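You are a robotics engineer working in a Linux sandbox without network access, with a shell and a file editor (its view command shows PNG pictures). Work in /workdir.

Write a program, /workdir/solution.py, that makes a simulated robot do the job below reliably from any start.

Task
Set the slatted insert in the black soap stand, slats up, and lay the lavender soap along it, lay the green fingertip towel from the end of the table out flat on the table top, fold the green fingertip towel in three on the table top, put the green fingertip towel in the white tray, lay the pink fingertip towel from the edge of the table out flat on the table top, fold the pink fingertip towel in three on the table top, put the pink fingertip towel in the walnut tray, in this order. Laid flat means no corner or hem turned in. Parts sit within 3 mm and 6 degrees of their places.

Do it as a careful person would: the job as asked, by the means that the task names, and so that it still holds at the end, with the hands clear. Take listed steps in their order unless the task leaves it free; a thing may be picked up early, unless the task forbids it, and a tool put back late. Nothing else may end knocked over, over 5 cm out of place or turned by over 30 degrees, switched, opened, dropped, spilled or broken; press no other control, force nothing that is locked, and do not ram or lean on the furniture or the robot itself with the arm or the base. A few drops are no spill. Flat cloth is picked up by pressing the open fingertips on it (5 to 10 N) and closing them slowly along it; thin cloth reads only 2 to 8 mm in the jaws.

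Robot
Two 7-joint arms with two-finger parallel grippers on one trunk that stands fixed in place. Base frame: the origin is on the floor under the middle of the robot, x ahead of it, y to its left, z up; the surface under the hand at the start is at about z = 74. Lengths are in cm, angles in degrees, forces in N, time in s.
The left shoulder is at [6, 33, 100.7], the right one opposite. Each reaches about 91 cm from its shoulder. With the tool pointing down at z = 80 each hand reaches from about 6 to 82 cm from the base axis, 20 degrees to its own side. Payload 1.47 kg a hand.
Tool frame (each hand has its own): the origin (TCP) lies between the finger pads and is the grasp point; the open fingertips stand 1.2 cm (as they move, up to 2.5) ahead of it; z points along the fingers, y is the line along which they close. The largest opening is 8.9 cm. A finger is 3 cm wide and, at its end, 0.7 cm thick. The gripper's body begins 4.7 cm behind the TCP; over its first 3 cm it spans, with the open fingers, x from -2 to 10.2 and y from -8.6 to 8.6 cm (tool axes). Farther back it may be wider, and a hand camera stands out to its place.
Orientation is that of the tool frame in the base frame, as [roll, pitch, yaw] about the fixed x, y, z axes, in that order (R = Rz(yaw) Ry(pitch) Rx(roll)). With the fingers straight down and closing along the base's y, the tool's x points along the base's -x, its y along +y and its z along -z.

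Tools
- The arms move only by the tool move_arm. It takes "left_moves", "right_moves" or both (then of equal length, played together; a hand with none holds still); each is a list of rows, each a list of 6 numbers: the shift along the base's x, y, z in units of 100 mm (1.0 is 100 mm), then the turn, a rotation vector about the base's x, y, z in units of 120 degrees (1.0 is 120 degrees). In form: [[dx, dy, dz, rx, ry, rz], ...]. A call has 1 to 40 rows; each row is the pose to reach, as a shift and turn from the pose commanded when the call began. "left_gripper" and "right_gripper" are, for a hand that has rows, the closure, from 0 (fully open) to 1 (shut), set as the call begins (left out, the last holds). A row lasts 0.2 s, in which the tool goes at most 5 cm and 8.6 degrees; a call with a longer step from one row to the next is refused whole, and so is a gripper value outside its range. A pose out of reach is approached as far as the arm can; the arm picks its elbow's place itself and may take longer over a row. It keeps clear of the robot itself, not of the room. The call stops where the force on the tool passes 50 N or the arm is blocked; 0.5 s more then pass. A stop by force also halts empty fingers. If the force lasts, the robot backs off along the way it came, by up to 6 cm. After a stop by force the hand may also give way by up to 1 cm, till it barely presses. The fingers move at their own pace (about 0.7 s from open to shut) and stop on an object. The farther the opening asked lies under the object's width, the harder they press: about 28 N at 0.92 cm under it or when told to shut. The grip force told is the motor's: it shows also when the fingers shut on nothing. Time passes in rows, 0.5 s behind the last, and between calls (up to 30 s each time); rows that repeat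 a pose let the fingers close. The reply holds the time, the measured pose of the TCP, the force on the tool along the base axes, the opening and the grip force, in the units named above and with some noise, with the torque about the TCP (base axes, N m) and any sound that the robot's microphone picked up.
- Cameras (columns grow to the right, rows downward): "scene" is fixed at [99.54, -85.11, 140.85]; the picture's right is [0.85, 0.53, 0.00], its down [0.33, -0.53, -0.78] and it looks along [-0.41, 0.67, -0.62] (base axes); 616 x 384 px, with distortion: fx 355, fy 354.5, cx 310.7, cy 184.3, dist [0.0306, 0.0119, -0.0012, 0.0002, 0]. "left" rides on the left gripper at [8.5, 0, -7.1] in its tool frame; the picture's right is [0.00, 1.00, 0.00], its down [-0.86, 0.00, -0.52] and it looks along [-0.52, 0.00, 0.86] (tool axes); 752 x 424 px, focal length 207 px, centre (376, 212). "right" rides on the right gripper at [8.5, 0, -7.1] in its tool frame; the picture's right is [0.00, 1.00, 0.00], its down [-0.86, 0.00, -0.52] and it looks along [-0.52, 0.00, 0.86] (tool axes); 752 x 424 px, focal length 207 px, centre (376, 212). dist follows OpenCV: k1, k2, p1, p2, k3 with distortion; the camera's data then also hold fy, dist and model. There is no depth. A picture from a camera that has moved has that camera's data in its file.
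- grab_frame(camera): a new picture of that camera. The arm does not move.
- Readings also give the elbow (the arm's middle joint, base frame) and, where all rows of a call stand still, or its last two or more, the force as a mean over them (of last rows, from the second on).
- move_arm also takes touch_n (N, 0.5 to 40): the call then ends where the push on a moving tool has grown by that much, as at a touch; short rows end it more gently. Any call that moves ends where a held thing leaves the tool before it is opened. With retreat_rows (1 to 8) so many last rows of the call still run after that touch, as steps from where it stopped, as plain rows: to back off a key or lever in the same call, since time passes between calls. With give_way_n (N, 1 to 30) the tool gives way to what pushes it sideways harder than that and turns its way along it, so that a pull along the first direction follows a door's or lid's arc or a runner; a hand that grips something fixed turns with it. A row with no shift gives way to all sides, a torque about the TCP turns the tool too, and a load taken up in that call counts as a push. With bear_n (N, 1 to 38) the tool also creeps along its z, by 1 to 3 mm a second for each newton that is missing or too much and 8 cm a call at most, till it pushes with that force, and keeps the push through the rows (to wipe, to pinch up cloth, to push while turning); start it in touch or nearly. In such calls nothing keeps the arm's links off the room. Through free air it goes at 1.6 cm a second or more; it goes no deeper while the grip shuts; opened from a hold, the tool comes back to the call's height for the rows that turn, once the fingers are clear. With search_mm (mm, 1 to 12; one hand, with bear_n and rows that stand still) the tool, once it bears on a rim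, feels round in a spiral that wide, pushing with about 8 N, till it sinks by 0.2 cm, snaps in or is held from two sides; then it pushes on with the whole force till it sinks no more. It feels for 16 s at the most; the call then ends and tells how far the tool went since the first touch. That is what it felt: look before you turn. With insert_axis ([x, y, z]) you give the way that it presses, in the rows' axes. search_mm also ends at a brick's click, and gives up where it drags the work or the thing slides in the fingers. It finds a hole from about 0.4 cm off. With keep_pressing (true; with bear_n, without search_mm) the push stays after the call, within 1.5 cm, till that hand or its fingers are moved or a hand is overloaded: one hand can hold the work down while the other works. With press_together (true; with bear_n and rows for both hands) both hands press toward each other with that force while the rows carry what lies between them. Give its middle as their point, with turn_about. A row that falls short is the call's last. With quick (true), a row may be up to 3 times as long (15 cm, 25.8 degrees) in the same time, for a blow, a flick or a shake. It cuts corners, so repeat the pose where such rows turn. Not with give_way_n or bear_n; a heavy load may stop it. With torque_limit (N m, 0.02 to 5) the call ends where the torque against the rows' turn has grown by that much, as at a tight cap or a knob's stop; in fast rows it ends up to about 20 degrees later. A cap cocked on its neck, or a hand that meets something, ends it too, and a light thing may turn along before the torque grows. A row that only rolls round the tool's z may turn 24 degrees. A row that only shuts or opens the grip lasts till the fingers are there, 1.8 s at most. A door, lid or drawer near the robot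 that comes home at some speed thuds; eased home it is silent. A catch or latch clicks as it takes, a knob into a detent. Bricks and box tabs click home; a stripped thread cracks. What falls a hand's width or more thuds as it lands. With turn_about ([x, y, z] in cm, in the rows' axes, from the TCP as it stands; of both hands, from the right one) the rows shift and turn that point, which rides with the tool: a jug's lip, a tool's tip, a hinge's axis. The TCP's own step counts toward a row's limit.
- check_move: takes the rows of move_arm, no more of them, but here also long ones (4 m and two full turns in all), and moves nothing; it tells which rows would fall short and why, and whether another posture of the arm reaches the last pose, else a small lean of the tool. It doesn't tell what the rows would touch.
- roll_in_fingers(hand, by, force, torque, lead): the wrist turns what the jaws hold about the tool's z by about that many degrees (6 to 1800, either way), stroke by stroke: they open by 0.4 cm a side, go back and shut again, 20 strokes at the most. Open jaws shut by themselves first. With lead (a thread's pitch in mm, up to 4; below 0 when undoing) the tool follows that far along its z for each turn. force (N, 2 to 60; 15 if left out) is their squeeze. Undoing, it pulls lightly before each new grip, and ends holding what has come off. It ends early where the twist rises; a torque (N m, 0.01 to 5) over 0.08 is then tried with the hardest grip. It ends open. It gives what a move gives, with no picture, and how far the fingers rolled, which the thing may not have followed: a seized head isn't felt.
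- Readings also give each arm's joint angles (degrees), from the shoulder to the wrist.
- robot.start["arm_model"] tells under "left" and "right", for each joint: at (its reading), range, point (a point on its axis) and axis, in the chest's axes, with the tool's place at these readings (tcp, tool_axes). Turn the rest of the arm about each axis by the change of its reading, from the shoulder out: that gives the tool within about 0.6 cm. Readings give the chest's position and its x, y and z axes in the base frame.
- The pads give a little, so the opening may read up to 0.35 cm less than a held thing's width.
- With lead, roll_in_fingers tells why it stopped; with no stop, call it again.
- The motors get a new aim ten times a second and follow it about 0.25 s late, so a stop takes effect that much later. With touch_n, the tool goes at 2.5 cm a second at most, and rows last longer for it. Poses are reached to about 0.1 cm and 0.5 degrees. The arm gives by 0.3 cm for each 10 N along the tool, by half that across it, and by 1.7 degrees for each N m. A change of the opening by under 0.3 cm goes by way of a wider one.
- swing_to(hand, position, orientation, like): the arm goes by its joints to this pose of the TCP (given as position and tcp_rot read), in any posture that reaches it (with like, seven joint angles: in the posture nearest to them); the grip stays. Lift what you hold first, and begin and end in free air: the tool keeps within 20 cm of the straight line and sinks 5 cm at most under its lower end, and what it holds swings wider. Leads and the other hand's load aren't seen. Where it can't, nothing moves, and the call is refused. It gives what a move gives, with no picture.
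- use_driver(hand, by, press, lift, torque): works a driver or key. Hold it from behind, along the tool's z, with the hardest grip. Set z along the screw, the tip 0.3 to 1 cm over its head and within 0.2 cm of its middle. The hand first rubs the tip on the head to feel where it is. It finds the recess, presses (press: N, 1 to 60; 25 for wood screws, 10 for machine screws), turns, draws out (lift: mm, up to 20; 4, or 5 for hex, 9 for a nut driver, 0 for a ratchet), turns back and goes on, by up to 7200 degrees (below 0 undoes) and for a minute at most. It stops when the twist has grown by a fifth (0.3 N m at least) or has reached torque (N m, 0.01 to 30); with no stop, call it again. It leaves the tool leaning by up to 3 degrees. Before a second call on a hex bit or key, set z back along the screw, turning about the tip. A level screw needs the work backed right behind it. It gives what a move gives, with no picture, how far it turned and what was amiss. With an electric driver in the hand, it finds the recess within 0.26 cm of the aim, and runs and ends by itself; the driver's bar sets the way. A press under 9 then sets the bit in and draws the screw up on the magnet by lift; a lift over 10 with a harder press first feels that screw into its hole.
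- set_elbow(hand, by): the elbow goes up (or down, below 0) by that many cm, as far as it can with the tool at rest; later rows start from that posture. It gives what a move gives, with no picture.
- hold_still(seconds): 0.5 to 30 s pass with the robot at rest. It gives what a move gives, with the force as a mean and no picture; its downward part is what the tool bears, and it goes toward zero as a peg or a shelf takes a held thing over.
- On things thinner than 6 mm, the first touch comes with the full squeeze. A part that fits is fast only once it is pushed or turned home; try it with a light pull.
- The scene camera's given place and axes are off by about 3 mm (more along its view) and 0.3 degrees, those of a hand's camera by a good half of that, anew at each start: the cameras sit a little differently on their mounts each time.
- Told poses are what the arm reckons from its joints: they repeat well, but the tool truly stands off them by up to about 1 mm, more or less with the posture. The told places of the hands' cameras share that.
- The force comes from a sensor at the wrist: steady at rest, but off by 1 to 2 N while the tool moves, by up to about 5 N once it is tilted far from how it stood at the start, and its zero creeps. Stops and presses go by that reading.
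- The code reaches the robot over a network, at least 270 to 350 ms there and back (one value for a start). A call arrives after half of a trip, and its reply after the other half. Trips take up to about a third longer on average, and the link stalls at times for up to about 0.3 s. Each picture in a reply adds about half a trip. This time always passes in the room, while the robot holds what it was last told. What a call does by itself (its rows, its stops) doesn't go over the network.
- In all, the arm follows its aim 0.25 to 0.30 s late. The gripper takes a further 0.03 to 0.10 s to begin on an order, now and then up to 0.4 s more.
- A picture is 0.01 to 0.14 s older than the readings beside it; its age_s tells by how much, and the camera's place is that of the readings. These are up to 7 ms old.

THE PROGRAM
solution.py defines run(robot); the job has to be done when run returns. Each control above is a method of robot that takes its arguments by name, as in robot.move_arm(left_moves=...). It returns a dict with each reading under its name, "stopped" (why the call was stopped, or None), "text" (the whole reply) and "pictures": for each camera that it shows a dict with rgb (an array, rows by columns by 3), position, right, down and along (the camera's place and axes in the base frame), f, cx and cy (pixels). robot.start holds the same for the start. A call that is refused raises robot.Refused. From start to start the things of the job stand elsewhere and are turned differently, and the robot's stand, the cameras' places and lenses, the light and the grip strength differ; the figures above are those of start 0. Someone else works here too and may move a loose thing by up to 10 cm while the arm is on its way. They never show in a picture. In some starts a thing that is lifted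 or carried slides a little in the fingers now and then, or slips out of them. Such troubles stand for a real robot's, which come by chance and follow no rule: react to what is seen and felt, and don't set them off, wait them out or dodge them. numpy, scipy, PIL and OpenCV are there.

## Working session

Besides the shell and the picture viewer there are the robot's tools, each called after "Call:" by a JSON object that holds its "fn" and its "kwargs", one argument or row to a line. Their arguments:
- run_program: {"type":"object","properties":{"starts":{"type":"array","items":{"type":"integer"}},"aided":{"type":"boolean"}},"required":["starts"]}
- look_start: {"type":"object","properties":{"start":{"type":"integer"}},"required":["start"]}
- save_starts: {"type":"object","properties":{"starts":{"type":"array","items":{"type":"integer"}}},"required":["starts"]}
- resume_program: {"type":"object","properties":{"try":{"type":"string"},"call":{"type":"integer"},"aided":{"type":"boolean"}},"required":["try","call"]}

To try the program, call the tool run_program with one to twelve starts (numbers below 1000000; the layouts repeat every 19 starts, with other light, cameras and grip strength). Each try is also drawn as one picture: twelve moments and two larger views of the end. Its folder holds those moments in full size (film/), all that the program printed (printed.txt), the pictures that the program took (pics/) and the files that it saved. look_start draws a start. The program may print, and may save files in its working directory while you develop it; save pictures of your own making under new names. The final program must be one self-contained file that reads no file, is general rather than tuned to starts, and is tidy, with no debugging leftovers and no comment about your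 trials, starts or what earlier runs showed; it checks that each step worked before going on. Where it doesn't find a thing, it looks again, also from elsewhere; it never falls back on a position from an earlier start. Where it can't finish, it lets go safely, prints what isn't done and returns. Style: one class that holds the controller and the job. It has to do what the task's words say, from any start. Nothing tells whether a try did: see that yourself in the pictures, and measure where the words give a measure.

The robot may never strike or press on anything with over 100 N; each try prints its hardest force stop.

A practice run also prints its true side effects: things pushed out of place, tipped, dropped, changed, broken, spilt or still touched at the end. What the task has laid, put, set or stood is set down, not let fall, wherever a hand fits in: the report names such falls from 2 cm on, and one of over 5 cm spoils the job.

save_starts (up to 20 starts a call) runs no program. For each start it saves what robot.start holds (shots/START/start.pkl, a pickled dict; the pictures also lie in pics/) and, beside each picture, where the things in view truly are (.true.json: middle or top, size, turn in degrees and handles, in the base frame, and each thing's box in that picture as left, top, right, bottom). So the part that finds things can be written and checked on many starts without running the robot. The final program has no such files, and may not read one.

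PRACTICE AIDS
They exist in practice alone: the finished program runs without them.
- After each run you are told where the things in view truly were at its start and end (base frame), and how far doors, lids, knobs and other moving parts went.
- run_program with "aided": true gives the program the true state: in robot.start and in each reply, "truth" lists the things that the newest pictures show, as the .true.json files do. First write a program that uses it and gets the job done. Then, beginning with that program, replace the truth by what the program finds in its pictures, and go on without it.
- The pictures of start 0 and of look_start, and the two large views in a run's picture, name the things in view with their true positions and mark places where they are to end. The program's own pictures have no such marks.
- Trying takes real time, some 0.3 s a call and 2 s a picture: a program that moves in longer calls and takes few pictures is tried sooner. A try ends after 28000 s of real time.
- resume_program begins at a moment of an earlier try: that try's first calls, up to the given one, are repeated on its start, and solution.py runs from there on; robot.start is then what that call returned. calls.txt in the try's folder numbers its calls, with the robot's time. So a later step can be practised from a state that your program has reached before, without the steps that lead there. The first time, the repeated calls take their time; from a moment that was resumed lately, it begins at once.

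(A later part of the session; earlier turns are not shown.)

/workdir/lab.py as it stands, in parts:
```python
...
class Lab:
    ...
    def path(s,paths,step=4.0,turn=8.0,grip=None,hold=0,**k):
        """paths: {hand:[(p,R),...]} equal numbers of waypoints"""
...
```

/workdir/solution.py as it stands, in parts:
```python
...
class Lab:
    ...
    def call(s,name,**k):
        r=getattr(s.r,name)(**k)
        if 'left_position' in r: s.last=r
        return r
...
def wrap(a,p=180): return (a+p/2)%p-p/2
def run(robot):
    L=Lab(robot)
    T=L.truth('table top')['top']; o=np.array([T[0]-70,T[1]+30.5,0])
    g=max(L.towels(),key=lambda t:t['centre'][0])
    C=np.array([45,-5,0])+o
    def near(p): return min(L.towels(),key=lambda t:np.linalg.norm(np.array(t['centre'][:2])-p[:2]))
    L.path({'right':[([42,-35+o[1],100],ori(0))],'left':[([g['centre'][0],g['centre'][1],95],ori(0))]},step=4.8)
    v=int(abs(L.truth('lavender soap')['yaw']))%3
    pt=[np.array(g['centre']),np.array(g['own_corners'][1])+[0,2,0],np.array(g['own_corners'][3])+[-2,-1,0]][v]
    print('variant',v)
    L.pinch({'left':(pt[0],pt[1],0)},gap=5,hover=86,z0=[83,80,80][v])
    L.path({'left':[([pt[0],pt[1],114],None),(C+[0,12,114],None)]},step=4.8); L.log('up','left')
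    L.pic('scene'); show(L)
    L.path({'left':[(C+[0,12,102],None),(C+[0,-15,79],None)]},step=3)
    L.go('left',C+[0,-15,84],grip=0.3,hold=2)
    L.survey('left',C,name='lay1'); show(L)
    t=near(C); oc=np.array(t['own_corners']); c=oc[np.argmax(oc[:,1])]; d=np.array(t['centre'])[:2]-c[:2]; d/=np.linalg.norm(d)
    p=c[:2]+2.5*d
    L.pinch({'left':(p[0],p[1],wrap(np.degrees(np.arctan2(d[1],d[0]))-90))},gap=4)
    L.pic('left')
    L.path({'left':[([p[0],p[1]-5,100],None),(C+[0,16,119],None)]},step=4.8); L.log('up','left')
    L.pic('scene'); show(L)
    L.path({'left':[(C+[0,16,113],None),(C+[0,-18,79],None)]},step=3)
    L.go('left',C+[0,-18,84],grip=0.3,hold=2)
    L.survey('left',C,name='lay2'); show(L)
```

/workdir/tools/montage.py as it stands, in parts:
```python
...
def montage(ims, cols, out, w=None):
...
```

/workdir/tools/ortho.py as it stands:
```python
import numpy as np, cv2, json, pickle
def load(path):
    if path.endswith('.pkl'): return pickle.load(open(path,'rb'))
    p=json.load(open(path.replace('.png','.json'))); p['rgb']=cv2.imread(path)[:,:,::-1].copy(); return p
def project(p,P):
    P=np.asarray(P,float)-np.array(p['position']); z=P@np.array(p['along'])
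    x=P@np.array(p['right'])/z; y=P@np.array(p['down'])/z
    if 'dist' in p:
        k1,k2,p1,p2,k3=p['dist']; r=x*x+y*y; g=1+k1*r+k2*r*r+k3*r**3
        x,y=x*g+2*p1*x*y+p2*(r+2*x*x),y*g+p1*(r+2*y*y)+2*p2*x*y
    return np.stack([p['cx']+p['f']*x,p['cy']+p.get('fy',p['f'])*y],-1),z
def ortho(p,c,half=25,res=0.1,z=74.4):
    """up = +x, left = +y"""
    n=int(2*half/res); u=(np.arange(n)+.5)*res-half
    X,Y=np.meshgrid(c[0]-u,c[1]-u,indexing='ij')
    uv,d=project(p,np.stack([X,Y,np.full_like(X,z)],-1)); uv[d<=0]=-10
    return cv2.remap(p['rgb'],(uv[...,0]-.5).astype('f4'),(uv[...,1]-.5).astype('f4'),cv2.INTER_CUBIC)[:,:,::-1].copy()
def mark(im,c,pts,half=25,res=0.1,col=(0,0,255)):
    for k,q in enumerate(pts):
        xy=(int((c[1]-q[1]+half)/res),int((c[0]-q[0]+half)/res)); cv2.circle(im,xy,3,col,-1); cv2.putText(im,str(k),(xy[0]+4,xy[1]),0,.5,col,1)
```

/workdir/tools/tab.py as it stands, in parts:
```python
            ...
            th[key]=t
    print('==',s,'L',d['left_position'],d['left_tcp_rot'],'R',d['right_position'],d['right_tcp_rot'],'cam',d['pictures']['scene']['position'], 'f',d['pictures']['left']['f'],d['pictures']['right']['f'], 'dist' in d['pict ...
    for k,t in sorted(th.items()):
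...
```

```bash
cd /workdir; mkdir -p src; cat > src/core.py <<'E'
import cv2
import numpy as np
from scipy import ndimage
from scipy.spatial.transform import Rotation

HANDS = ("left", "right")
SIDE = {"left": 1, "right": -1}
SHOULDER = {"left": np.array([6.0, 33.0, 100.7]), "right": np.array([6.0, -33.0, 100.7])}
TIP = 2.45
JAWS = 8.88
TOWEL = 30.0
RES = 0.1
COLOURS = {"green": (-0.38, 0.15), "pink": (0.09, 0.31)}


def unit(v):
    return np.asarray(v, float) / max(np.linalg.norm(v), 1e-9)


def heading(v):
    return np.degrees(np.arctan2(v[1], v[0]))


def direction(angle):
    return np.array([np.cos(np.radians(angle)), np.sin(np.radians(angle))])


def wrap(angle, period=360.0):
    return (angle + period / 2) % period - period / 2


def turn(axis, angle):
    return Rotation.from_rotvec(np.radians(angle) * np.asarray(axis, float)).as_matrix()


class Job:
    def __init__(self, robot):
        self.robot = robot
        self.state = robot.start
        self.table = 74.0
        self.stance = {h: np.array([0.0, 0.0, 0.0]) for h in HANDS}

    def call(self, name, **args):
        reply = getattr(self.robot, name)(**args)
        if "left_position" in reply:
            self.state = reply
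        return reply

    def frame(self, hand):
        return (np.array(self.state[hand + "_position"], float),
                Rotation.from_euler("xyz", self.state[hand + "_tcp_rot"], degrees=True).as_matrix())

    def tip(self, hand):
        position, axes = self.frame(hand)
        return position + TIP * axes[:, 2]

    def gap(self, hand):
        return self.state[hand + "_finger_gap"]

    def pose(self, hand):
        return np.r_[self.tip(hand) - [0, 0, self.table], self.stance[hand]]

    @staticmethod
    def stretch_of(hand, tip, axes):
        arm = tip - (24.7 + TIP) * axes[:, 2] - SHOULDER[hand]
        along = arm @ axes[:, 2]
        return np.hypot(along, np.sqrt(max(arm @ arm - along ** 2, 0)) - 7.6)

    def tool_frame(self, hand, pose, limit=63.0):
        tip = pose[:3] + [0, 0, self.table]
        axes = turn([0, 0, 1], pose[3]) @ turn([0, -1, 0], pose[4]) @ turn([1, 0, 0], pose[5]) @ np.diag([-1.0, 1, -1])
        if self.stretch_of(hand, tip, axes) > limit:
            across = unit(np.cross(tip - SHOULDER[hand], [0, 0, 1]))
            low, high = 0.0, 55.0
            for _ in range(10):
                lean = (low + high) / 2
                low, high = (lean, high) if self.stretch_of(hand, tip, turn(across, lean) @ axes) > limit else (low, lean)
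            axes = turn(across, high) @ axes
        return tip - TIP * axes[:, 2], axes

    def move(self, routes, speed=24.0, opening=None, hold=0, **options):
        hands = list(routes)
        frames = {h: [] for h in hands}
        poses = {h: [] for h in hands}
        last = {h: self.pose(h) for h in hands}
        for leg in range(len(routes[hands[0]])):
            goal = {h: np.array(list(routes[h][leg]) + list(last[h][len(routes[h][leg]):]), float) for h in hands}
            count = max(max(np.linalg.norm((goal[h] - last[h])[:3]) / (0.2 * speed),
                            np.linalg.norm((goal[h] - last[h])[3:]) / 8.3) for h in hands)
            count = max(int(np.ceil(count)), 1)
            for h in hands:
                poses[h] += [last[h] + (goal[h] - last[h]) * (k + 1) / count for k in range(count)]
            last = goal
        before = {h: self.frame(h) for h in hands}
        stances = []
        for k in range(len(poses[hands[0]])):
            after = {h: self.tool_frame(h, poses[h][k]) for h in hands}
            spin = {h: Rotation.from_matrix(after[h][1] @ before[h][1].T).as_rotvec(degrees=True) for h in hands}
            count = int(max(max(np.linalg.norm(after[h][0] - before[h][0]) / 4.95, np.linalg.norm(spin[h]) / 8.5) for h in hands)) + 1
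            for part in np.arange(1, count + 1) / count:
                for h in hands:
                    frames[h].append((before[h][0] + part * (after[h][0] - before[h][0]), turn(spin[h], part) @ before[h][1]))
                stances.append({h: poses[h][k][3:] for h in hands})
            before = after
        origin = {h: self.frame(h) for h in hands}
        for h in hands:
            frames[h] += frames[h][-1:] * hold
        stances += stances[-1:] * hold
        for first in range(0, len(stances), 40):
            args = dict(options)
            for h in hands:
                rows = frames[h][first:first + 40]
                args[h + "_moves"] = [((p - origin[h][0]) / 10).tolist()
                                      + (Rotation.from_matrix(axes @ origin[h][1].T).as_rotvec(degrees=True) / 120).tolist()
                                      for p, axes in rows]
                origin[h] = rows[-1]
                if opening is not None and first == 0:
                    args[h + "_gripper"] = float(np.clip(1 - opening / JAWS, 0, 1))
            reply = self.call("move_arm", **args)
            short = reply["stopped"] or "approached as far" in reply["text"]
            reached = min(first + 40, len(stances)) - 1
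            if short:
                miss = [sum(np.linalg.norm(frames[h][k][0] - self.frame(h)[0])
                            + 10 * np.linalg.norm(frames[h][k][1] - self.frame(h)[1]) for h in hands) for k in range(len(stances))]
                reached = int(np.argmin(miss))
            self.stance.update(stances[reached])
            if short:
                return False
        return True

    def jaws(self, hands, opening, rows=3, **options):
        for h in hands:
            options[h + "_moves"] = [[0.0] * 6] * rows
            if opening is not None:
                options[h + "_gripper"] = float(np.clip(1 - opening / JAWS, 0, 1))
        return self.call("move_arm", **options)

    def yaw_for(self, hand, closing, near=None):
        near = SIDE[hand] * 180 if near is None else near
        return near + wrap(closing - 90 - near, 180)

    def picture(self, camera):
        return self.call("grab_frame", camera=camera)["pictures"][camera]

    @staticmethod
    def project(picture, points):
        rays = np.asarray(points, float) - picture["position"]
        depth = rays @ picture["along"]
        depth = np.where(depth > 0.5, depth, 1e-3)
        x, y = rays @ picture["right"] / depth, rays @ picture["down"] / depth
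        if "dist" in picture:
            k1, k2, p1, p2, k3 = picture["dist"]
            r = x * x + y * y
            gain = 1 + r * (k1 + r * (k2 + r * k3))
            x, y = x * gain + 2 * p1 * x * y + p2 * (r + 2 * x * x), y * gain + p1 * (r + 2 * y * y) + 2 * p2 * x * y
        return np.stack([picture["cx"] - 0.5 + picture["f"] * x, picture["cy"] - 0.5 + picture.get("fy", picture["f"]) * y], -1)

    def top_view(self, picture, centre, half, height, res=RES):
        steps = np.arange(-half, half, res)
        xy = np.stack(np.meshgrid(centre[0] + steps, centre[1] + steps, indexing="ij"), -1)
        pixels = self.project(picture, np.dstack([xy, np.full(xy.shape[:2], self.table + height)])).astype(np.float32)
        image = cv2.GaussianBlur(picture["rgb"].astype(np.float32), (0, 0), 0.7)
        return xy, cv2.remap(image, pixels[..., 0], pixels[..., 1], cv2.INTER_LINEAR)

    @staticmethod
    def tint(rgb):
        log = np.log(rgb + 4.0)
        return np.stack([log[..., 0] - log[..., 1], log[..., 2] - log[..., 1], log[..., 1]], -1)

    def against_wood(self, rgb):
        tint = self.tint(rgb)
        wood = np.array([0.24, -0.42, 0.0])
        for radius in (0.2, 0.1):
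            wood = np.median(tint[(np.linalg.norm((tint - wood)[..., :2], axis=-1) < radius) & (tint[..., 2] > 3.8)], axis=0)
        return tint - wood

    def outline(self, picture, colour, centre, half=30, height=0.4):
        xy, rgb = self.top_view(picture, centre, half, height)
        tint = self.against_wood(rgb)
        own = np.array(COLOURS[colour])
        share = tint[..., :2] @ own / (own @ own)
        aside = np.abs(tint[..., :2] @ unit([-own[1], own[0]]))
        mask = (share > 0.5) & (aside < 0.15) & (tint[..., 2] > -1.4) & (xy[..., 0] > self.edge + 0.2) & (xy[..., 1] > self.limit)
        mask = cv2.morphologyEx(mask.astype(np.uint8), cv2.MORPH_OPEN, np.ones((5, 5), np.uint8))
        contours = cv2.findContours(mask, cv2.RETR_EXTERNAL, cv2.CHAIN_APPROX_NONE)[0]
        contour = max(contours, key=cv2.contourArea)[:, 0]
        return xy[contour[:, 1], contour[:, 0]]

    def park(self, hand):
        return [42, self.middle[1] + SIDE[hand] * 30, 25, SIDE[hand] * 180, 0, 0]

    def survey(self, colour, centre, hand=None):
        hand = hand or ("left" if centre[1] > 0 else "right")
        other = HANDS[hand == "left"]
        goal = {hand: [centre[0] - 2, centre[1], 26, SIDE[hand] * 180, -15, 0], other: self.park(other)}
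        self.move({h: [[*self.pose(h)[:2], max(self.pose(h)[2], 10)], goal[h]] for h in HANDS}, opening=JAWS)
        return self.outline(self.picture(hand), colour, centre)

    def pinch(self, grasps, opening=4.0, above=2.0):
        self.move({h: [[*xy, above + 6, yaw, 0, 0], [*xy, above]] for h, (xy, yaw) in grasps.items()}, opening=opening)
        self.move({h: [[*xy, -0.3]] for h, (xy, yaw) in grasps.items()}, speed=2.5, touch_n=4)
        if len(grasps) > 1:
            self.jaws(grasps, None, rows=4, bear_n=6)
        self.jaws(grasps, 0, bear_n=6)
        return all(self.gap(h) > 0.1 for h in grasps)

    @staticmethod
    def corners(outline, tolerance=0.6):
        return cv2.approxPolyDP(outline.astype(np.float32), tolerance, True)[:, 0].astype(float)
E
cat > src/dev.py <<'E'

import time, pickle
SIG = {SIGS}
class Dev(Job):
    def __init__(self, robot):
        self.t0 = time.time(); self.f = open('log.txt', 'w'); self.n = 0; self.truth = robot.start.get('truth'); self.seen = {}
        super().__init__(robot)
        self.note_truth(robot.start)
    def note_truth(self, r):
        if r.get('truth'):
            self.truth = r['truth']
            for t in r['truth']: self.seen[t['name']] = t
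    def log(self, *a):
        print(f"[{time.time()-self.t0:5.0f} {self.state['time']:5.1f} #{self.n}]", *a, file=self.f, flush=True)
    def call(self, name, **args):
        import sys
        r = super().call(name, **args); self.n += 1; self.note_truth(r)
        who = []; fr = sys._getframe(1)
        while fr and len(who) < 3:
            if fr.f_code.co_name not in ('call', 'move', 'jaws', 'picture', '<genexpr>', '<listcomp>'): who.append(fr.f_code.co_name)
            fr = fr.f_back
        if name == 'move_arm':
            s = ' '.join(f"{h[0].upper()}{np.round(self.tip(h)-[0,0,self.table],1).tolist()} F{r[h+'_contact_force']} g{self.gap(h)}" for h in HANDS if h + '_moves' in args)
            extra = [l for l in r['text'].split('\n') if not l.startswith(('time', 'left_', 'right_', 'chest', 'left joints', 'right joints'))]
            self.log('<'.join(who[:2]), len(args.get('left_moves') or args.get('right_moves')), s, ' | '.join(extra)[:230])
        elif name == 'grab_frame':
            p = dict(r['pictures'][args['camera']]); p['truth'] = r.get('truth'); p['who'] = who; p['state'] = {k: v for k, v in self.state.items() if k not in ('pictures', 'text', 'truth')}
            rgb = p.pop('rgb'); p['png'] = cv2.imencode('.png', rgb)[1]
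            pickle.dump(p, open(f'p{self.n:03d}_{args["camera"]}.pkl', 'wb'))
            self.log('pic', args['camera'], '<'.join(who), [(t['own_corners'], t['lies_open']) for t in (r.get('truth') or []) if 'towel' in t['name'] and getattr(self, 'middle', None) is not None and np.linalg.norm(np.array(t['centre'][:2]) - self.middle) < 22])
        else: self.log(name, r['text'][-200:].replace('\n', ' | '))
        return r
    def layout(self):
        p = np.array(self.robot.start['left_position'] + self.robot.start['right_position'])
        return min(SIG, key=lambda k: np.linalg.norm(p - SIG[k]))
    def cheat(self):
        T = self.seen['table top']['top']; self.o = np.array([T[0] - 70, T[1] + 30.5])
        self.edge = T[0] - 42.5; self.middle = np.array([45.0, -4.5]) + self.o; self.limit = self.o[1] - 24
E
cat > tools/build.py <<'E'
import sys,pickle
sig={s:(lambda d:d['left_position']+d['right_position'])(pickle.load(open(f'/workdir/shots/{s}/start.pkl','rb'))) for s in range(19)}
core=open('/workdir/src/core.py').read().split('\ndef run(robot)')[0]
open('/workdir/solution.py','w').write(core+open('/workdir/src/dev.py').read().replace('{SIGS}',repr(sig))+open(sys.argv[1]).read())
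compile(open('/workdir/solution.py').read(),'solution.py','exec')
E
cat > exp/e4.py <<'E'

def run(robot):
    J = Dev(robot); J.cheat(); M = J.middle; E = J.edge
    g = np.array([63.7, 25.4]) + J.o
    J.move({'left': [[g[0]-8, g[1]-4, 25, 180, 0, 0]], 'right': [J.park('right')]})
    pt = g + [(0, 0), (-1, -6), (3, 5), (-4, -4)][J.layout() % 4]
    J.pinch({'left': (pt, 180)}, 5, above=4.5)
    # stage 1: loop, then lay toward the left
    J.move({'left': [[*pt, 38], [M[0]+6, M[1]+4, 38], [M[0]+4, M[1]-8, 34], [M[0]-2, M[1]-15, 31], [M[0]-8, M[1]-14, 29], [M[0]-9, M[1]-6, 26], [M[0]+10, M[1]+18, 2]]}, speed=20)
    J.jaws(['left'], 6)
    held = J.tip('left')[:2]
    o = J.survey('green', M)
    tip = o[np.argmax(np.linalg.norm(o - held, axis=1))]
    d = unit(o[np.linalg.norm(o - tip, axis=1) < 6].mean(0) - tip)
    J.move({'left': [J.park('left')], 'right': [[*(tip + 3 * d), 12, J.yaw_for('right', heading(d)), 0, 0]]})
    J.pinch({'right': (tip + 3 * d, J.yaw_for('right', heading(d)))})
    # stage 2: lay toward the right
    J.move({'right': [[M[0], M[1]+2, 39], [M[0]+2, M[1]+19, 38, -180], [M[0]+2, M[1]+17, 33], [M[0], M[1]+7, 31], [M[0]-2, M[1]-19, 3]]}, speed=20)
    J.jaws(['right'], 6)
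    held = J.tip('right')[:2]
    o = J.survey('green', M)
    c = J.corners(o); k = np.argmax(np.linalg.norm(c - held, axis=1)); tip = c[k]
    nb = max([c[k - 1], c[(k + 1) % len(c)]], key=lambda q: np.linalg.norm(q - tip))
    P = tip + unit(nb - tip) * min(np.linalg.norm(nb - tip) - 1, 12)
    H = o[np.argmax(np.linalg.norm(o - tip, axis=1))]
    d = unit(P - H); J.log('tip', tip, 'nb', nb, 'H', H)
    J.pinch({'left': (P - 3 * d, J.yaw_for('left', heading(d))), 'right': (H + 3.5 * d, J.yaw_for('right', heading(d)))})
    def two(length, yaw, out, stretch):
        w = np.linalg.norm((J.tip('left') - J.tip('right'))[:2]) / 2 - 0.5
        J.move({h: [[*J.pose(h)[:2], 8], [M[0]-4, M[1] + SIDE[h] * w, length + 6, SIDE[h] * yaw]] for h in HANDS}, speed=20)
        J.move({h: [[M[0]-4, M[1] + SIDE[h] * stretch, length + 6]] for h in HANDS}, speed=2.5, touch_n=3)
        w = np.linalg.norm((J.tip('left') - J.tip('right'))[:2]) / 2 - 0.2; J.log('width', 2 * w)
        J.picture('scene')
        J.move({h: [[x, M[1] + SIDE[h] * w, z] for x, z in [(E + 1, length + 3), (E + 1, length - 1), (E + 9, length - 3), (out - 3, 5), (out, 1.2)]] for h in HANDS}, speed=16)
        J.jaws(HANDS, 5)
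    two(23, 180, E + 30, 20)
    o = J.survey('green', M)
    c = J.corners(o); J.log(np.round(c, 1).tolist())
    print('layout', J.layout())
E
python3 tools/build.py exp/e4.py
```

```text
(no output)
```

Call:
{"fn": "run_program", "kwargs": {
  "starts": [0,3,5,9,14,10],
  "aided": true
}}

```text
start 0: the program ran to its end; ended at 72 s after 27 calls; force stops 0; side effects: none; picture: runs/006_start0/film.png
truly, at the start (base frame, cm): slatted insert middle [81.0, 1.1, 74.8], turned 19.0 degrees; lavender soap middle [64.5, -19.9, 75.1], turned -33.0 degrees; fingertip towel middle [63.7, 25.4, 76.5], its own corners [[68.5, 24.6, 74.3], [63.5, 16.5, 74.3], [56.8, 17.4, 74.3], [71.7, 29.7, 74.3]], 23% lying open; table top top [70.0, -30.5, 74.0], turned -90.0 degrees; tray white top [54.7, -52.9, 74.6], turned -2.0 degrees; fingertip towel middle [40.0, 23.2, 76.0], its own corners [[43.3, 30.8, 74.3], [49.0, 22.9, 74.3], [28.0, 18.2, 74.3], [41.1, 28.5, 76.7]], 34% lying open; tray walnut top [48.0, -33.2, 74.6], turned 2.0 degrees; walnut tray middle [48.0, -33.2, 75.3], turned 2.0 degrees; soap stand middle [67.0, -8.5, 74.9], turned -90.0 degrees; white tray middle [54.7, -52.9, 75.3], turned -2.0 degrees
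truly, at the end (base frame, cm): slatted insert middle [81.0, 1.1, 74.8], turned 19.0 degrees; lavender soap middle [64.5, -19.9, 75.1], turned -33.0 degrees; fingertip towel middle [54.8, -4.6, 74.7], its own corners [[58.3, -22.4, 75.8], [48.6, 2.7, 74.8], [49.6, 13.6, 74.5], [43.2, -15.3, 74.7]], 61% lying open; table top top [70.0, -30.5, 74.0], turned -90.0 degrees; tray white top [54.7, -52.9, 74.6], turned -2.0 degrees; fingertip towel middle [40.0, 23.2, 76.0], its own corners [[43.3, 30.8, 74.3], [49.0, 22.9, 74.3], [28.0, 18.2, 74.3], [41.1, 28.5, 76.7]], 34% lying open; tray walnut top [48.0, -33.2, 74.6], turned 2.0 degrees; soap stand middle [67.0, -8.5, 74.9], turned -90.0 degrees; walnut tray middle [48.0, -33.2, 75.3], turned 2.0 degrees
layout 0

start 3: the program ran to its end; ended at 82 s after 27 calls; force stops 0; side effects: none; picture: runs/006_start3/film.png
truly, at the start (base frame, cm): slatted insert middle [79.4, 11.5, 74.8], turned 10.0 degrees; lavender soap middle [70.8, -9.5, 75.1], turned 151.0 degrees; fingertip towel middle [58.7, 30.4, 76.5], its own corners [[63.5, 29.6, 74.3], [58.5, 21.5, 74.3], [51.8, 22.4, 74.3], [66.7, 34.7, 74.3]], 23% lying open; table top top [65.0, -25.5, 74.0], turned -90.0 degrees; tray white top [49.1, -48.5, 74.6], turned -5.0 degrees; fingertip towel middle [35.0, 28.2, 76.0], its own corners [[38.3, 35.8, 74.3], [44.0, 27.9, 74.3], [23.0, 23.2, 74.3], [36.1, 33.5, 76.7]], 34% lying open; tray walnut top [44.9, -28.6, 74.6], turned 1.0 degrees; soap stand middle [62.0, -3.5, 74.9], turned -90.0 degrees; walnut tray middle [44.9, -28.6, 75.3], turned 1.0 degrees
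truly, at the end (base frame, cm): slatted insert middle [79.4, 11.5, 74.8], turned 10.0 degrees; lavender soap middle [70.8, -9.5, 75.1], turned 151.0 degrees; fingertip towel middle [42.0, -12.3, 75.4], its own corners [[50.4, -16.9, 74.9], [32.3, -21.3, 74.3], [41.4, -9.1, 74.3], [35.9, -12.7, 77.2]], 38% lying open; table top top [65.0, -25.5, 74.0], turned -90.0 degrees; tray white top [49.1, -48.5, 74.6], turned -5.0 degrees; fingertip towel middle [35.0, 28.2, 76.0], its own corners [[38.3, 35.8, 74.3], [44.0, 27.9, 74.3], [23.0, 23.2, 74.3], [36.1, 33.5, 76.8]], 34% lying open; tray walnut top [44.9, -28.6, 74.6], turned 1.0 degrees; walnut tray middle [44.9, -28.6, 75.3], turned 1.0 degrees; white tray middle [49.1, -48.5, 75.3], turned -5.0 degrees; soap stand middle [62.0, -3.5, 74.9], turned -90.0 degrees
layout 3

start 5: the program ran to its end; ended at 72 s after 27 calls; force stops 0; side effects: none; picture: runs/006_start5/film.png
truly, at the start (base frame, cm): slatted insert middle [61.6, 18.2, 74.8], turned -45.0 degrees; lavender soap middle [76.0, 10.2, 75.1], turned 77.0 degrees; fingertip towel middle [63.7, 35.3, 76.5], its own corners [[68.6, 34.5, 74.3], [63.5, 26.4, 74.3], [56.8, 27.4, 74.3], [71.7, 39.6, 74.3]], 23% lying open; table top top [70.0, -20.5, 74.0], turned -90.0 degrees; tray white top [52.7, -42.6, 74.6], turned 3.0 degrees; fingertip towel middle [40.0, 33.2, 76.0], its own corners [[43.3, 40.8, 74.3], [49.0, 32.9, 74.3], [28.0, 28.2, 74.3], [41.1, 38.4, 76.7]], 34% lying open; tray walnut top [50.4, -22.9, 74.6], turned 7.0 degrees; walnut tray middle [50.4, -22.9, 75.3], turned 7.0 degrees; soap stand middle [67.0, 1.5, 74.9], turned -90.0 degrees
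truly, at the end (base frame, cm): slatted insert middle [67.7, 17.2, 74.8], turned -32.0 degrees; lavender soap middle [76.0, 10.2, 75.1], turned 77.0 degrees; fingertip towel middle [55.8, 6.0, 74.9], its own corners [[43.0, 3.5, 74.3], [55.1, 21.2, 75.6], [45.8, 9.7, 74.3], [59.4, -12.3, 76.6]], 47% lying open; table top top [70.0, -20.5, 74.0], turned -90.0 degrees; tray white top [52.7, -42.6, 74.6], turned 3.0 degrees; fingertip towel middle [40.0, 33.1, 75.9], its own corners [[43.4, 40.7, 74.3], [49.1, 32.6, 74.3], [28.0, 28.3, 74.3], [41.0, 38.4, 76.9]], 35% lying open; tray walnut top [50.4, -22.9, 74.6], turned 7.0 degrees; walnut tray middle [50.4, -22.9, 75.3], turned 7.0 degrees; white tray middle [52.7, -42.6, 75.3], turned 3.0 degrees; soap stand middle [67.0, 1.5, 74.9], turned -90.0 degrees
layout 5

start 9: the program ran to its end; ended at 53 s after 27 calls; force stops 0; side effects: none; picture: runs/006_start9/film.png
truly, at the start (base frame, cm): slatted insert middle [63.8, 15.3, 74.8], turned -13.0 degrees; lavender soap middle [71.7, -13.3, 75.1], turned 40.0 degrees; fingertip towel middle [63.7, 35.3, 76.5], its own corners [[68.6, 34.5, 74.3], [63.5, 26.4, 74.3], [56.8, 27.4, 74.3], [71.7, 39.6, 74.3]], 23% lying open; table top top [70.0, -20.5, 74.0], turned -90.0 degrees; tray white top [51.9, -44.0, 74.6], turned 1.0 degrees; fingertip towel middle [40.0, 33.2, 76.0], its own corners [[43.3, 40.8, 74.3], [49.0, 32.9, 74.3], [28.0, 28.2, 74.3], [41.1, 38.4, 76.7]], 34% lying open; tray walnut top [48.5, -25.0, 74.6], turned 0.0 degrees; white tray middle [51.9, -44.0, 75.3], turned 1.0 degrees; blue pyjama top middle [67.4, -75.0, 76.9], its own corners (two of the hem, then the upper outer ends) [[72.2, -77.0, 74.2],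 [65.6, -76.4, 74.1], [58.8, -77.0, 74.1], [73.9, -71.2, 74.1]], the middle of its top edge [61.9, -73.5, 76.2], 20% lying open; soap stand middle [67.0, 1.5, 74.9], turned -90.0 degrees
truly, at the end (base frame, cm): slatted insert middle [64.0, 14.6, 74.8], turned -6.0 degrees; lavender soap middle [71.7, -13.3, 75.1], turned 40.0 degrees; fingertip towel middle [52.7, 15.5, 75.5], its own corners [[56.3, 15.0, 74.8], [62.5, 30.6, 74.5], [40.9, 19.3, 74.3], [47.1, -0.7, 74.5]], 40% lying open; table top top [70.0, -20.5, 74.0], turned -90.0 degrees; tray white top [51.9, -44.0, 74.6], turned 1.0 degrees; fingertip towel middle [40.0, 33.2, 76.0], its own corners [[43.3, 40.8, 74.3], [49.0, 32.9, 74.3], [28.0, 28.2, 74.3], [41.1, 38.4, 76.7]], 34% lying open; tray walnut top [48.5, -25.0, 74.6], turned 0.0 degrees; white tray middle [51.9, -44.0, 75.3], turned 1.0 degrees; soap stand middle [67.0, 1.5, 74.9], turned -90.0 degrees; walnut tray middle [48.5, -25.0, 75.3], turned 0.0 degrees; blue pyjama top middle [67.4, -75.0, 76.9], its own corners (two of the hem, then the upper outer ends) [[72.2, -77.0, 74.2], [65.6, -76.4, 74.1], [58.8, -77.0, 74.1], [73.9, -71.2, 74.1]], the middle of its top edge [61.9, -73.5, 76.2], 20% lying open
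layout 9

start 14: the program ran to its end; ended at 45 s after 27 calls; force stops 0; side effects: none; picture: runs/006_start14/film.png
truly, at the start (base frame, cm): slatted insert middle [67.2, 23.1, 74.8], turned -61.0 degrees; lavender soap middle [71.4, -10.4, 75.1], turned 173.0 degrees; fingertip towel middle [63.7, 40.4, 76.5], its own corners [[68.5, 39.6, 74.3], [63.5, 31.5, 74.3], [56.8, 32.4, 74.3], [71.7, 44.7, 74.3]], 23% lying open; table top top [70.0, -15.5, 74.0], turned -90.0 degrees; tray white top [51.9, -36.3, 74.6], turned -9.0 degrees; fingertip towel middle [40.0, 38.2, 76.0], its own corners [[43.3, 45.8, 74.3], [49.0, 37.9, 74.3], [28.0, 33.2, 74.3], [41.1, 43.5, 76.7]], 34% lying open; tray walnut top [47.8, -16.2, 74.6], turned -5.0 degrees; walnut tray middle [47.8, -16.2, 75.3], turned -5.0 degrees; soap stand middle [67.0, 6.5, 74.9], turned -90.0 degrees; white tray middle [51.9, -36.3, 75.3], turned -9.0 degrees
truly, at the end (base frame, cm): slatted insert middle [67.2, 23.1, 74.8], turned -61.0 degrees; lavender soap middle [71.4, -10.4, 75.1], turned 173.0 degrees; fingertip towel middle [63.7, 40.4, 76.5], its own corners [[68.5, 39.6, 74.3], [63.5, 31.5, 74.3], [56.8, 32.4, 74.3], [71.7, 44.7, 74.3]], 23% lying open; table top top [70.0, -15.5, 74.0], turned -90.0 degrees; tray white top [51.9, -36.3, 74.6], turned -9.0 degrees; fingertip towel middle [40.0, 38.2, 76.0], its own corners [[43.3, 45.8, 74.3], [49.0, 37.9, 74.3], [28.0, 33.2, 74.3], [41.1, 43.5, 76.7]], 34% lying open; tray walnut top [47.8, -16.2, 74.6], turned -5.0 degrees; soap stand middle [67.0, 6.5, 74.9], turned -90.0 degrees
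layout 14

start 10: the program ran to its end; ended at 81 s after 28 calls; force stops 0; side effects: none; picture: runs/006_start10/film.png
truly, at the start (base frame, cm): slatted insert middle [79.4, 6.1, 74.8], turned -123.0 degrees; lavender soap middle [63.7, -19.5, 75.1], turned 12.0 degrees; fingertip towel middle [63.7, 25.4, 76.5], its own corners [[68.5, 24.6, 74.3], [63.5, 16.5, 74.3], [56.8, 17.4, 74.3], [71.7, 29.7, 74.3]], 23% lying open; table top top [70.0, -30.5, 74.0], turned -90.0 degrees; tray white top [53.6, -52.1, 74.6], turned 0.0 degrees; fingertip towel middle [40.0, 23.2, 76.0], its own corners [[43.3, 30.8, 74.3], [49.0, 22.9, 74.3], [28.0, 18.2, 74.3], [41.1, 28.5, 76.7]], 34% lying open; tray walnut top [46.4, -34.8, 74.6], turned -1.0 degrees; walnut tray middle [46.4, -34.8, 75.3], turned -1.0 degrees; soap stand middle [67.0, -8.5, 74.9], turned -90.0 degrees
truly, at the end (base frame, cm): slatted insert middle [79.4, 6.1, 74.8], turned -123.0 degrees; lavender soap middle [64.2, -19.8, 75.1], turned 15.0 degrees; fingertip towel middle [54.8, -4.7, 74.8], its own corners [[54.3, 4.5, 74.3], [60.3, -23.0, 74.4], [39.0, -11.6, 74.5], [54.5, 13.3, 74.5]], 65% lying open; table top top [70.0, -30.5, 74.0], turned -90.0 degrees; tray white top [53.6, -52.1, 74.6], turned 0.0 degrees; fingertip towel middle [40.0, 23.2, 76.0], its own corners [[43.3, 30.8, 74.3], [49.0, 22.9, 74.3], [28.0, 18.2, 74.3], [41.1, 28.5, 76.7]], 34% lying open; tray walnut top [46.4, -34.8, 74.6], turned -1.0 degrees; soap stand middle [67.0, -8.5, 74.9], turned -90.0 degrees; walnut tray middle [46.4, -34.8, 75.3], turned -1.0 degrees
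layout 10
```

```bash
cd /workdir; cat >> tools/ortho.py <<'E'
def loadp(f):
    p=pickle.load(open(f,'rb')); p['rgb']=cv2.imdecode(p['png'],-1); return p
OFF={0:(0,0),1:(0,0),2:(0,10),3:(-5,5),4:(-5,5),5:(0,10),6:(-5,5),7:(0,10),8:(0,10),9:(0,10),10:(0,0),11:(-5,15),12:(-5,5),13:(-5,-5),14:(0,15),15:(-5,5),16:(0,0),17:(0,10),18:(-5,-15)}
E
cat > tools/v2.py <<'E'
# usage: v2.py cols size who-filter dirs...   (one row per run)
import sys,glob,re; sys.path.insert(0,'/workdir/tools')
from ortho import *; from montage import montage
cols=int(sys.argv[1]); size=int(sys.argv[2]); flt=sys.argv[3]; ims=[]
for d in sys.argv[4:]:
    s=int(re.search(r'start(\d+)',d).group(1)); o=OFF[s%19]; c=(47+o[0],-4.5+o[1]); row=[]
    for f in sorted(glob.glob(d+'/p*.pkl')):
        p=loadp(f)
        if not re.search(flt,'<'.join(p['who'])+f[-10:]): continue
        half=25; res=2*half/size
        if 'scene' in f: im=cv2.resize(p['rgb'][:,116:500,::-1].copy(),(size,size))
        else:
            im=ortho(p,c,half,res)
            for t in p.get('truth') or []:
                if 'towel' in t['name'] and np.linalg.norm(np.array(t['centre'][:2])-c)<20:
                    mark(im,c,t['own_corners'],half,res); cv2.putText(im,str(t['lies_open']),(3,size-5),0,.45,(255,255,255),1)
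        cv2.putText(im,f"{s} {f.split('/')[-1][1:4]} {p['who'][1] if len(p['who'])>1 else ''}",(3,14),0,.45,(255,255,255),1); row.append(im)
    while len(row)%cols and len(sys.argv)>5: row.append(np.zeros((size,size,3),np.uint8))
    ims+=row
montage(ims,cols,'/workdir/view/a.png')
E
python3 tools/v2.py 4 330 . runs/006_start{0,3,5,9,10}; cat runs/006_start0/log.txt | cut -c1-250
```

```text
[    3   5.2 #1] run<<module> 22 L[55.8, 21.4, 24.9] F[0.1, 0.2, -0.1] g8.88 R[42.0, -34.5, 25.0] F[-0.1, -0.5, 0.1] g8.88 
[    6   7.2 #2] pinch<run 6 L[63.7, 25.4, 4.6] F[0.0, 0.2, 0.1] g5.0 
[   14   9.5 #3] pinch<run 10 L[63.8, 25.4, 2.5] F[0.2, -0.3, 2.6] g5.0 stopped in row 7 (left hand): the force on the tool changed by as much as was asked; the commanded pose now lies on the row's line, as far along as the tool got
[   27  11.9 #4] pinch<run 3 L[63.8, 25.4, 2.3] F[-0.4, 0.2, 5.7] g1.25 
[   60  20.6 #5] run<<module> 39 L[55.0, 13.4, 1.9] F[-1.6, 0.2, 5.5] g1.2 
[   68  23.4 #6] run<<module> 3 L[55.0, 13.5, 2.1] F[-0.2, 0.2, -0.1] g6.03 
[   73  26.8 #7] survey<run 9 L[41.8, 25.4, 24.6] F[0.1, 0.1, -0.1] g8.88 R[43.0, -4.5, 26.0] F[0.0, 0.0, -0.3] g8.88 
[   74  26.8 #8] pic right survey<run<<module> [([[46.0, -4.1, 75.0], [57.3, 1.8, 75.5], [46.1, 8.0, 75.0], [60.4, 5.9, 74.4]], 0.27)]
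[   76  30.1 #9] run<<module> 5 L[42.0, 25.6, 25.0] F[-0.2, -0.1, 0.0] g8.88 R[48.0, -1.8, 12.0] F[0.0, -0.1, -0.3] g8.88 
[   77  31.6 #10] pinch<run 3 R[47.9, -1.8, 2.1] F[0.1, 0.3, 0.4] g3.96 
[   81  33.5 #11] pinch<run 5 R[47.9, -1.8, 0.7] F[-0.5, -0.4, 2.4] g3.96 stopped in row 5 (right hand): the force on the tool changed by as much as was asked; the commanded pose now lies on the row's line, as far along as the tool got
[   87  35.7 #12] pinch<run 3 R[48.0, -1.6, 0.8] F[-0.6, 0.7, 6.6] g0.84 
[  109  42.7 #13] run<<module> 30 R[42.8, -23.8, 2.6] F[0.0, 0.1, -0.5] g0.6 
[  113  44.6 #14] run<<module> 3 R[42.8, -23.8, 2.6] F[-0.4, -0.6, -0.2] g5.96 
[  116  47.8 #15] survey<run 8 L[42.0, 25.5, 25.0] F[0.0, 0.2, -0.4] g8.88 R[43.1, -4.5, 25.9] F[-0.5, 0.2, 0.0] g8.88 
[  117  47.8 #16] pic right survey<run<<module> [([[42.5, -25.8, 74.3], [34.3, -1.4, 74.3], [54.0, 9.7, 75.4], [41.8, -14.8, 74.3]], 0.49)]
[  117  47.8 #16] tip [54.59999847  9.89999962] nb [44.20000076  4.19999981] H [ 40.2 -24. ]
[  120  51.1 #17] pinch<run 9 L[44.5, 1.6, 2.0] F[-0.6, 0.1, 0.0] g3.96 R[40.7, -20.7, 2.1] F[0.1, 0.2, -0.2] g4.05 
[  125  52.9 #18] pinch<run 5 L[44.6, 1.7, 0.7] F[-0.1, 0.3, 1.0] g4.0 R[40.8, -20.5, 0.8] F[-0.6, -0.6, 2.4] g4.05 stopped in row 5 (right hand): the force on the tool changed by as much as was asked; the commanded pose now lies on the row's line, a
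[  132  54.6 #19] pinch<run 4 L[44.7, 1.6, 0.5] F[-1.1, 0.5, 5.1] g4.0 R[40.8, -20.4, 0.6] F[-0.6, -0.3, 5.7] g4.07 
[  144  57.0 #20] pinch<run 3 L[44.7, 1.3, 0.7] F[0.2, -3.9, 6.0] g0.56 R[41.0, -20.2, 0.7] F[0.8, 2.8, 6.3] g0.69 
[  157  59.7 #21] two<run 8 L[40.9, 6.4, 28.6] F[0.1, -1.1, -0.9] g0.52 R[40.8, -15.1, 28.7] F[0.1, 1.3, -0.6] g0.64 
[  164  61.2 #22] two<run 19 L[40.9, 6.9, 28.6] F[-0.2, -1.9, -0.2] g0.52 R[40.8, -15.7, 28.9] F[0.0, 2.1, -0.5] g0.64 stopped in row 4 (right hand): the force on the tool changed by as much as was asked; the commanded pose now lies on the row's line
[  164  61.2 #22] width 22.233150057426975
[  167  61.2 #23] pic scene two<run<<module> [([[40.8, -18.9, 98.1], [37.8, 2.7, 93.9], [37.8, 12.2, 92.2], [39.2, -15.2, 86.6]], 0.24)]
[  187  66.4 #24] two<run 19 L[57.5, 6.6, 1.3] F[-0.4, -1.3, 2.0] g0.52 R[57.5, -15.6, 1.2] F[-0.4, 1.2, 0.8] g0.64 
[  195  69.0 #25] two<run 3 L[57.5, 6.7, 1.2] F[0.1, 0.3, -0.1] g5.04 R[57.5, -15.6, 1.2] F[0.0, -0.1, 0.0] g5.0 
[  199  71.7 #26] survey<run 8 L[42.0, 25.5, 25.0] F[-0.3, 0.6, 0.2] g8.88 R[43.0, -4.5, 26.0] F[0.1, -0.4, -0.7] g8.88 
[  200  71.7 #27] pic right survey<run<<module> [([[58.3, -22.4, 75.8], [48.6, 2.7, 74.8], [49.6, 13.6, 74.5], [43.2, -15.3, 74.7]], 0.61)]
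[  200  71.7 #27] [[59.1, -23.6], [60.7, -22.2], [63.0, -14.4], [61.4, 6.3], [59.4, 10.9], [49.9, 13.4], [45.5, -0.9], [43.5, -15.6], [57.5, -17.8]]
```

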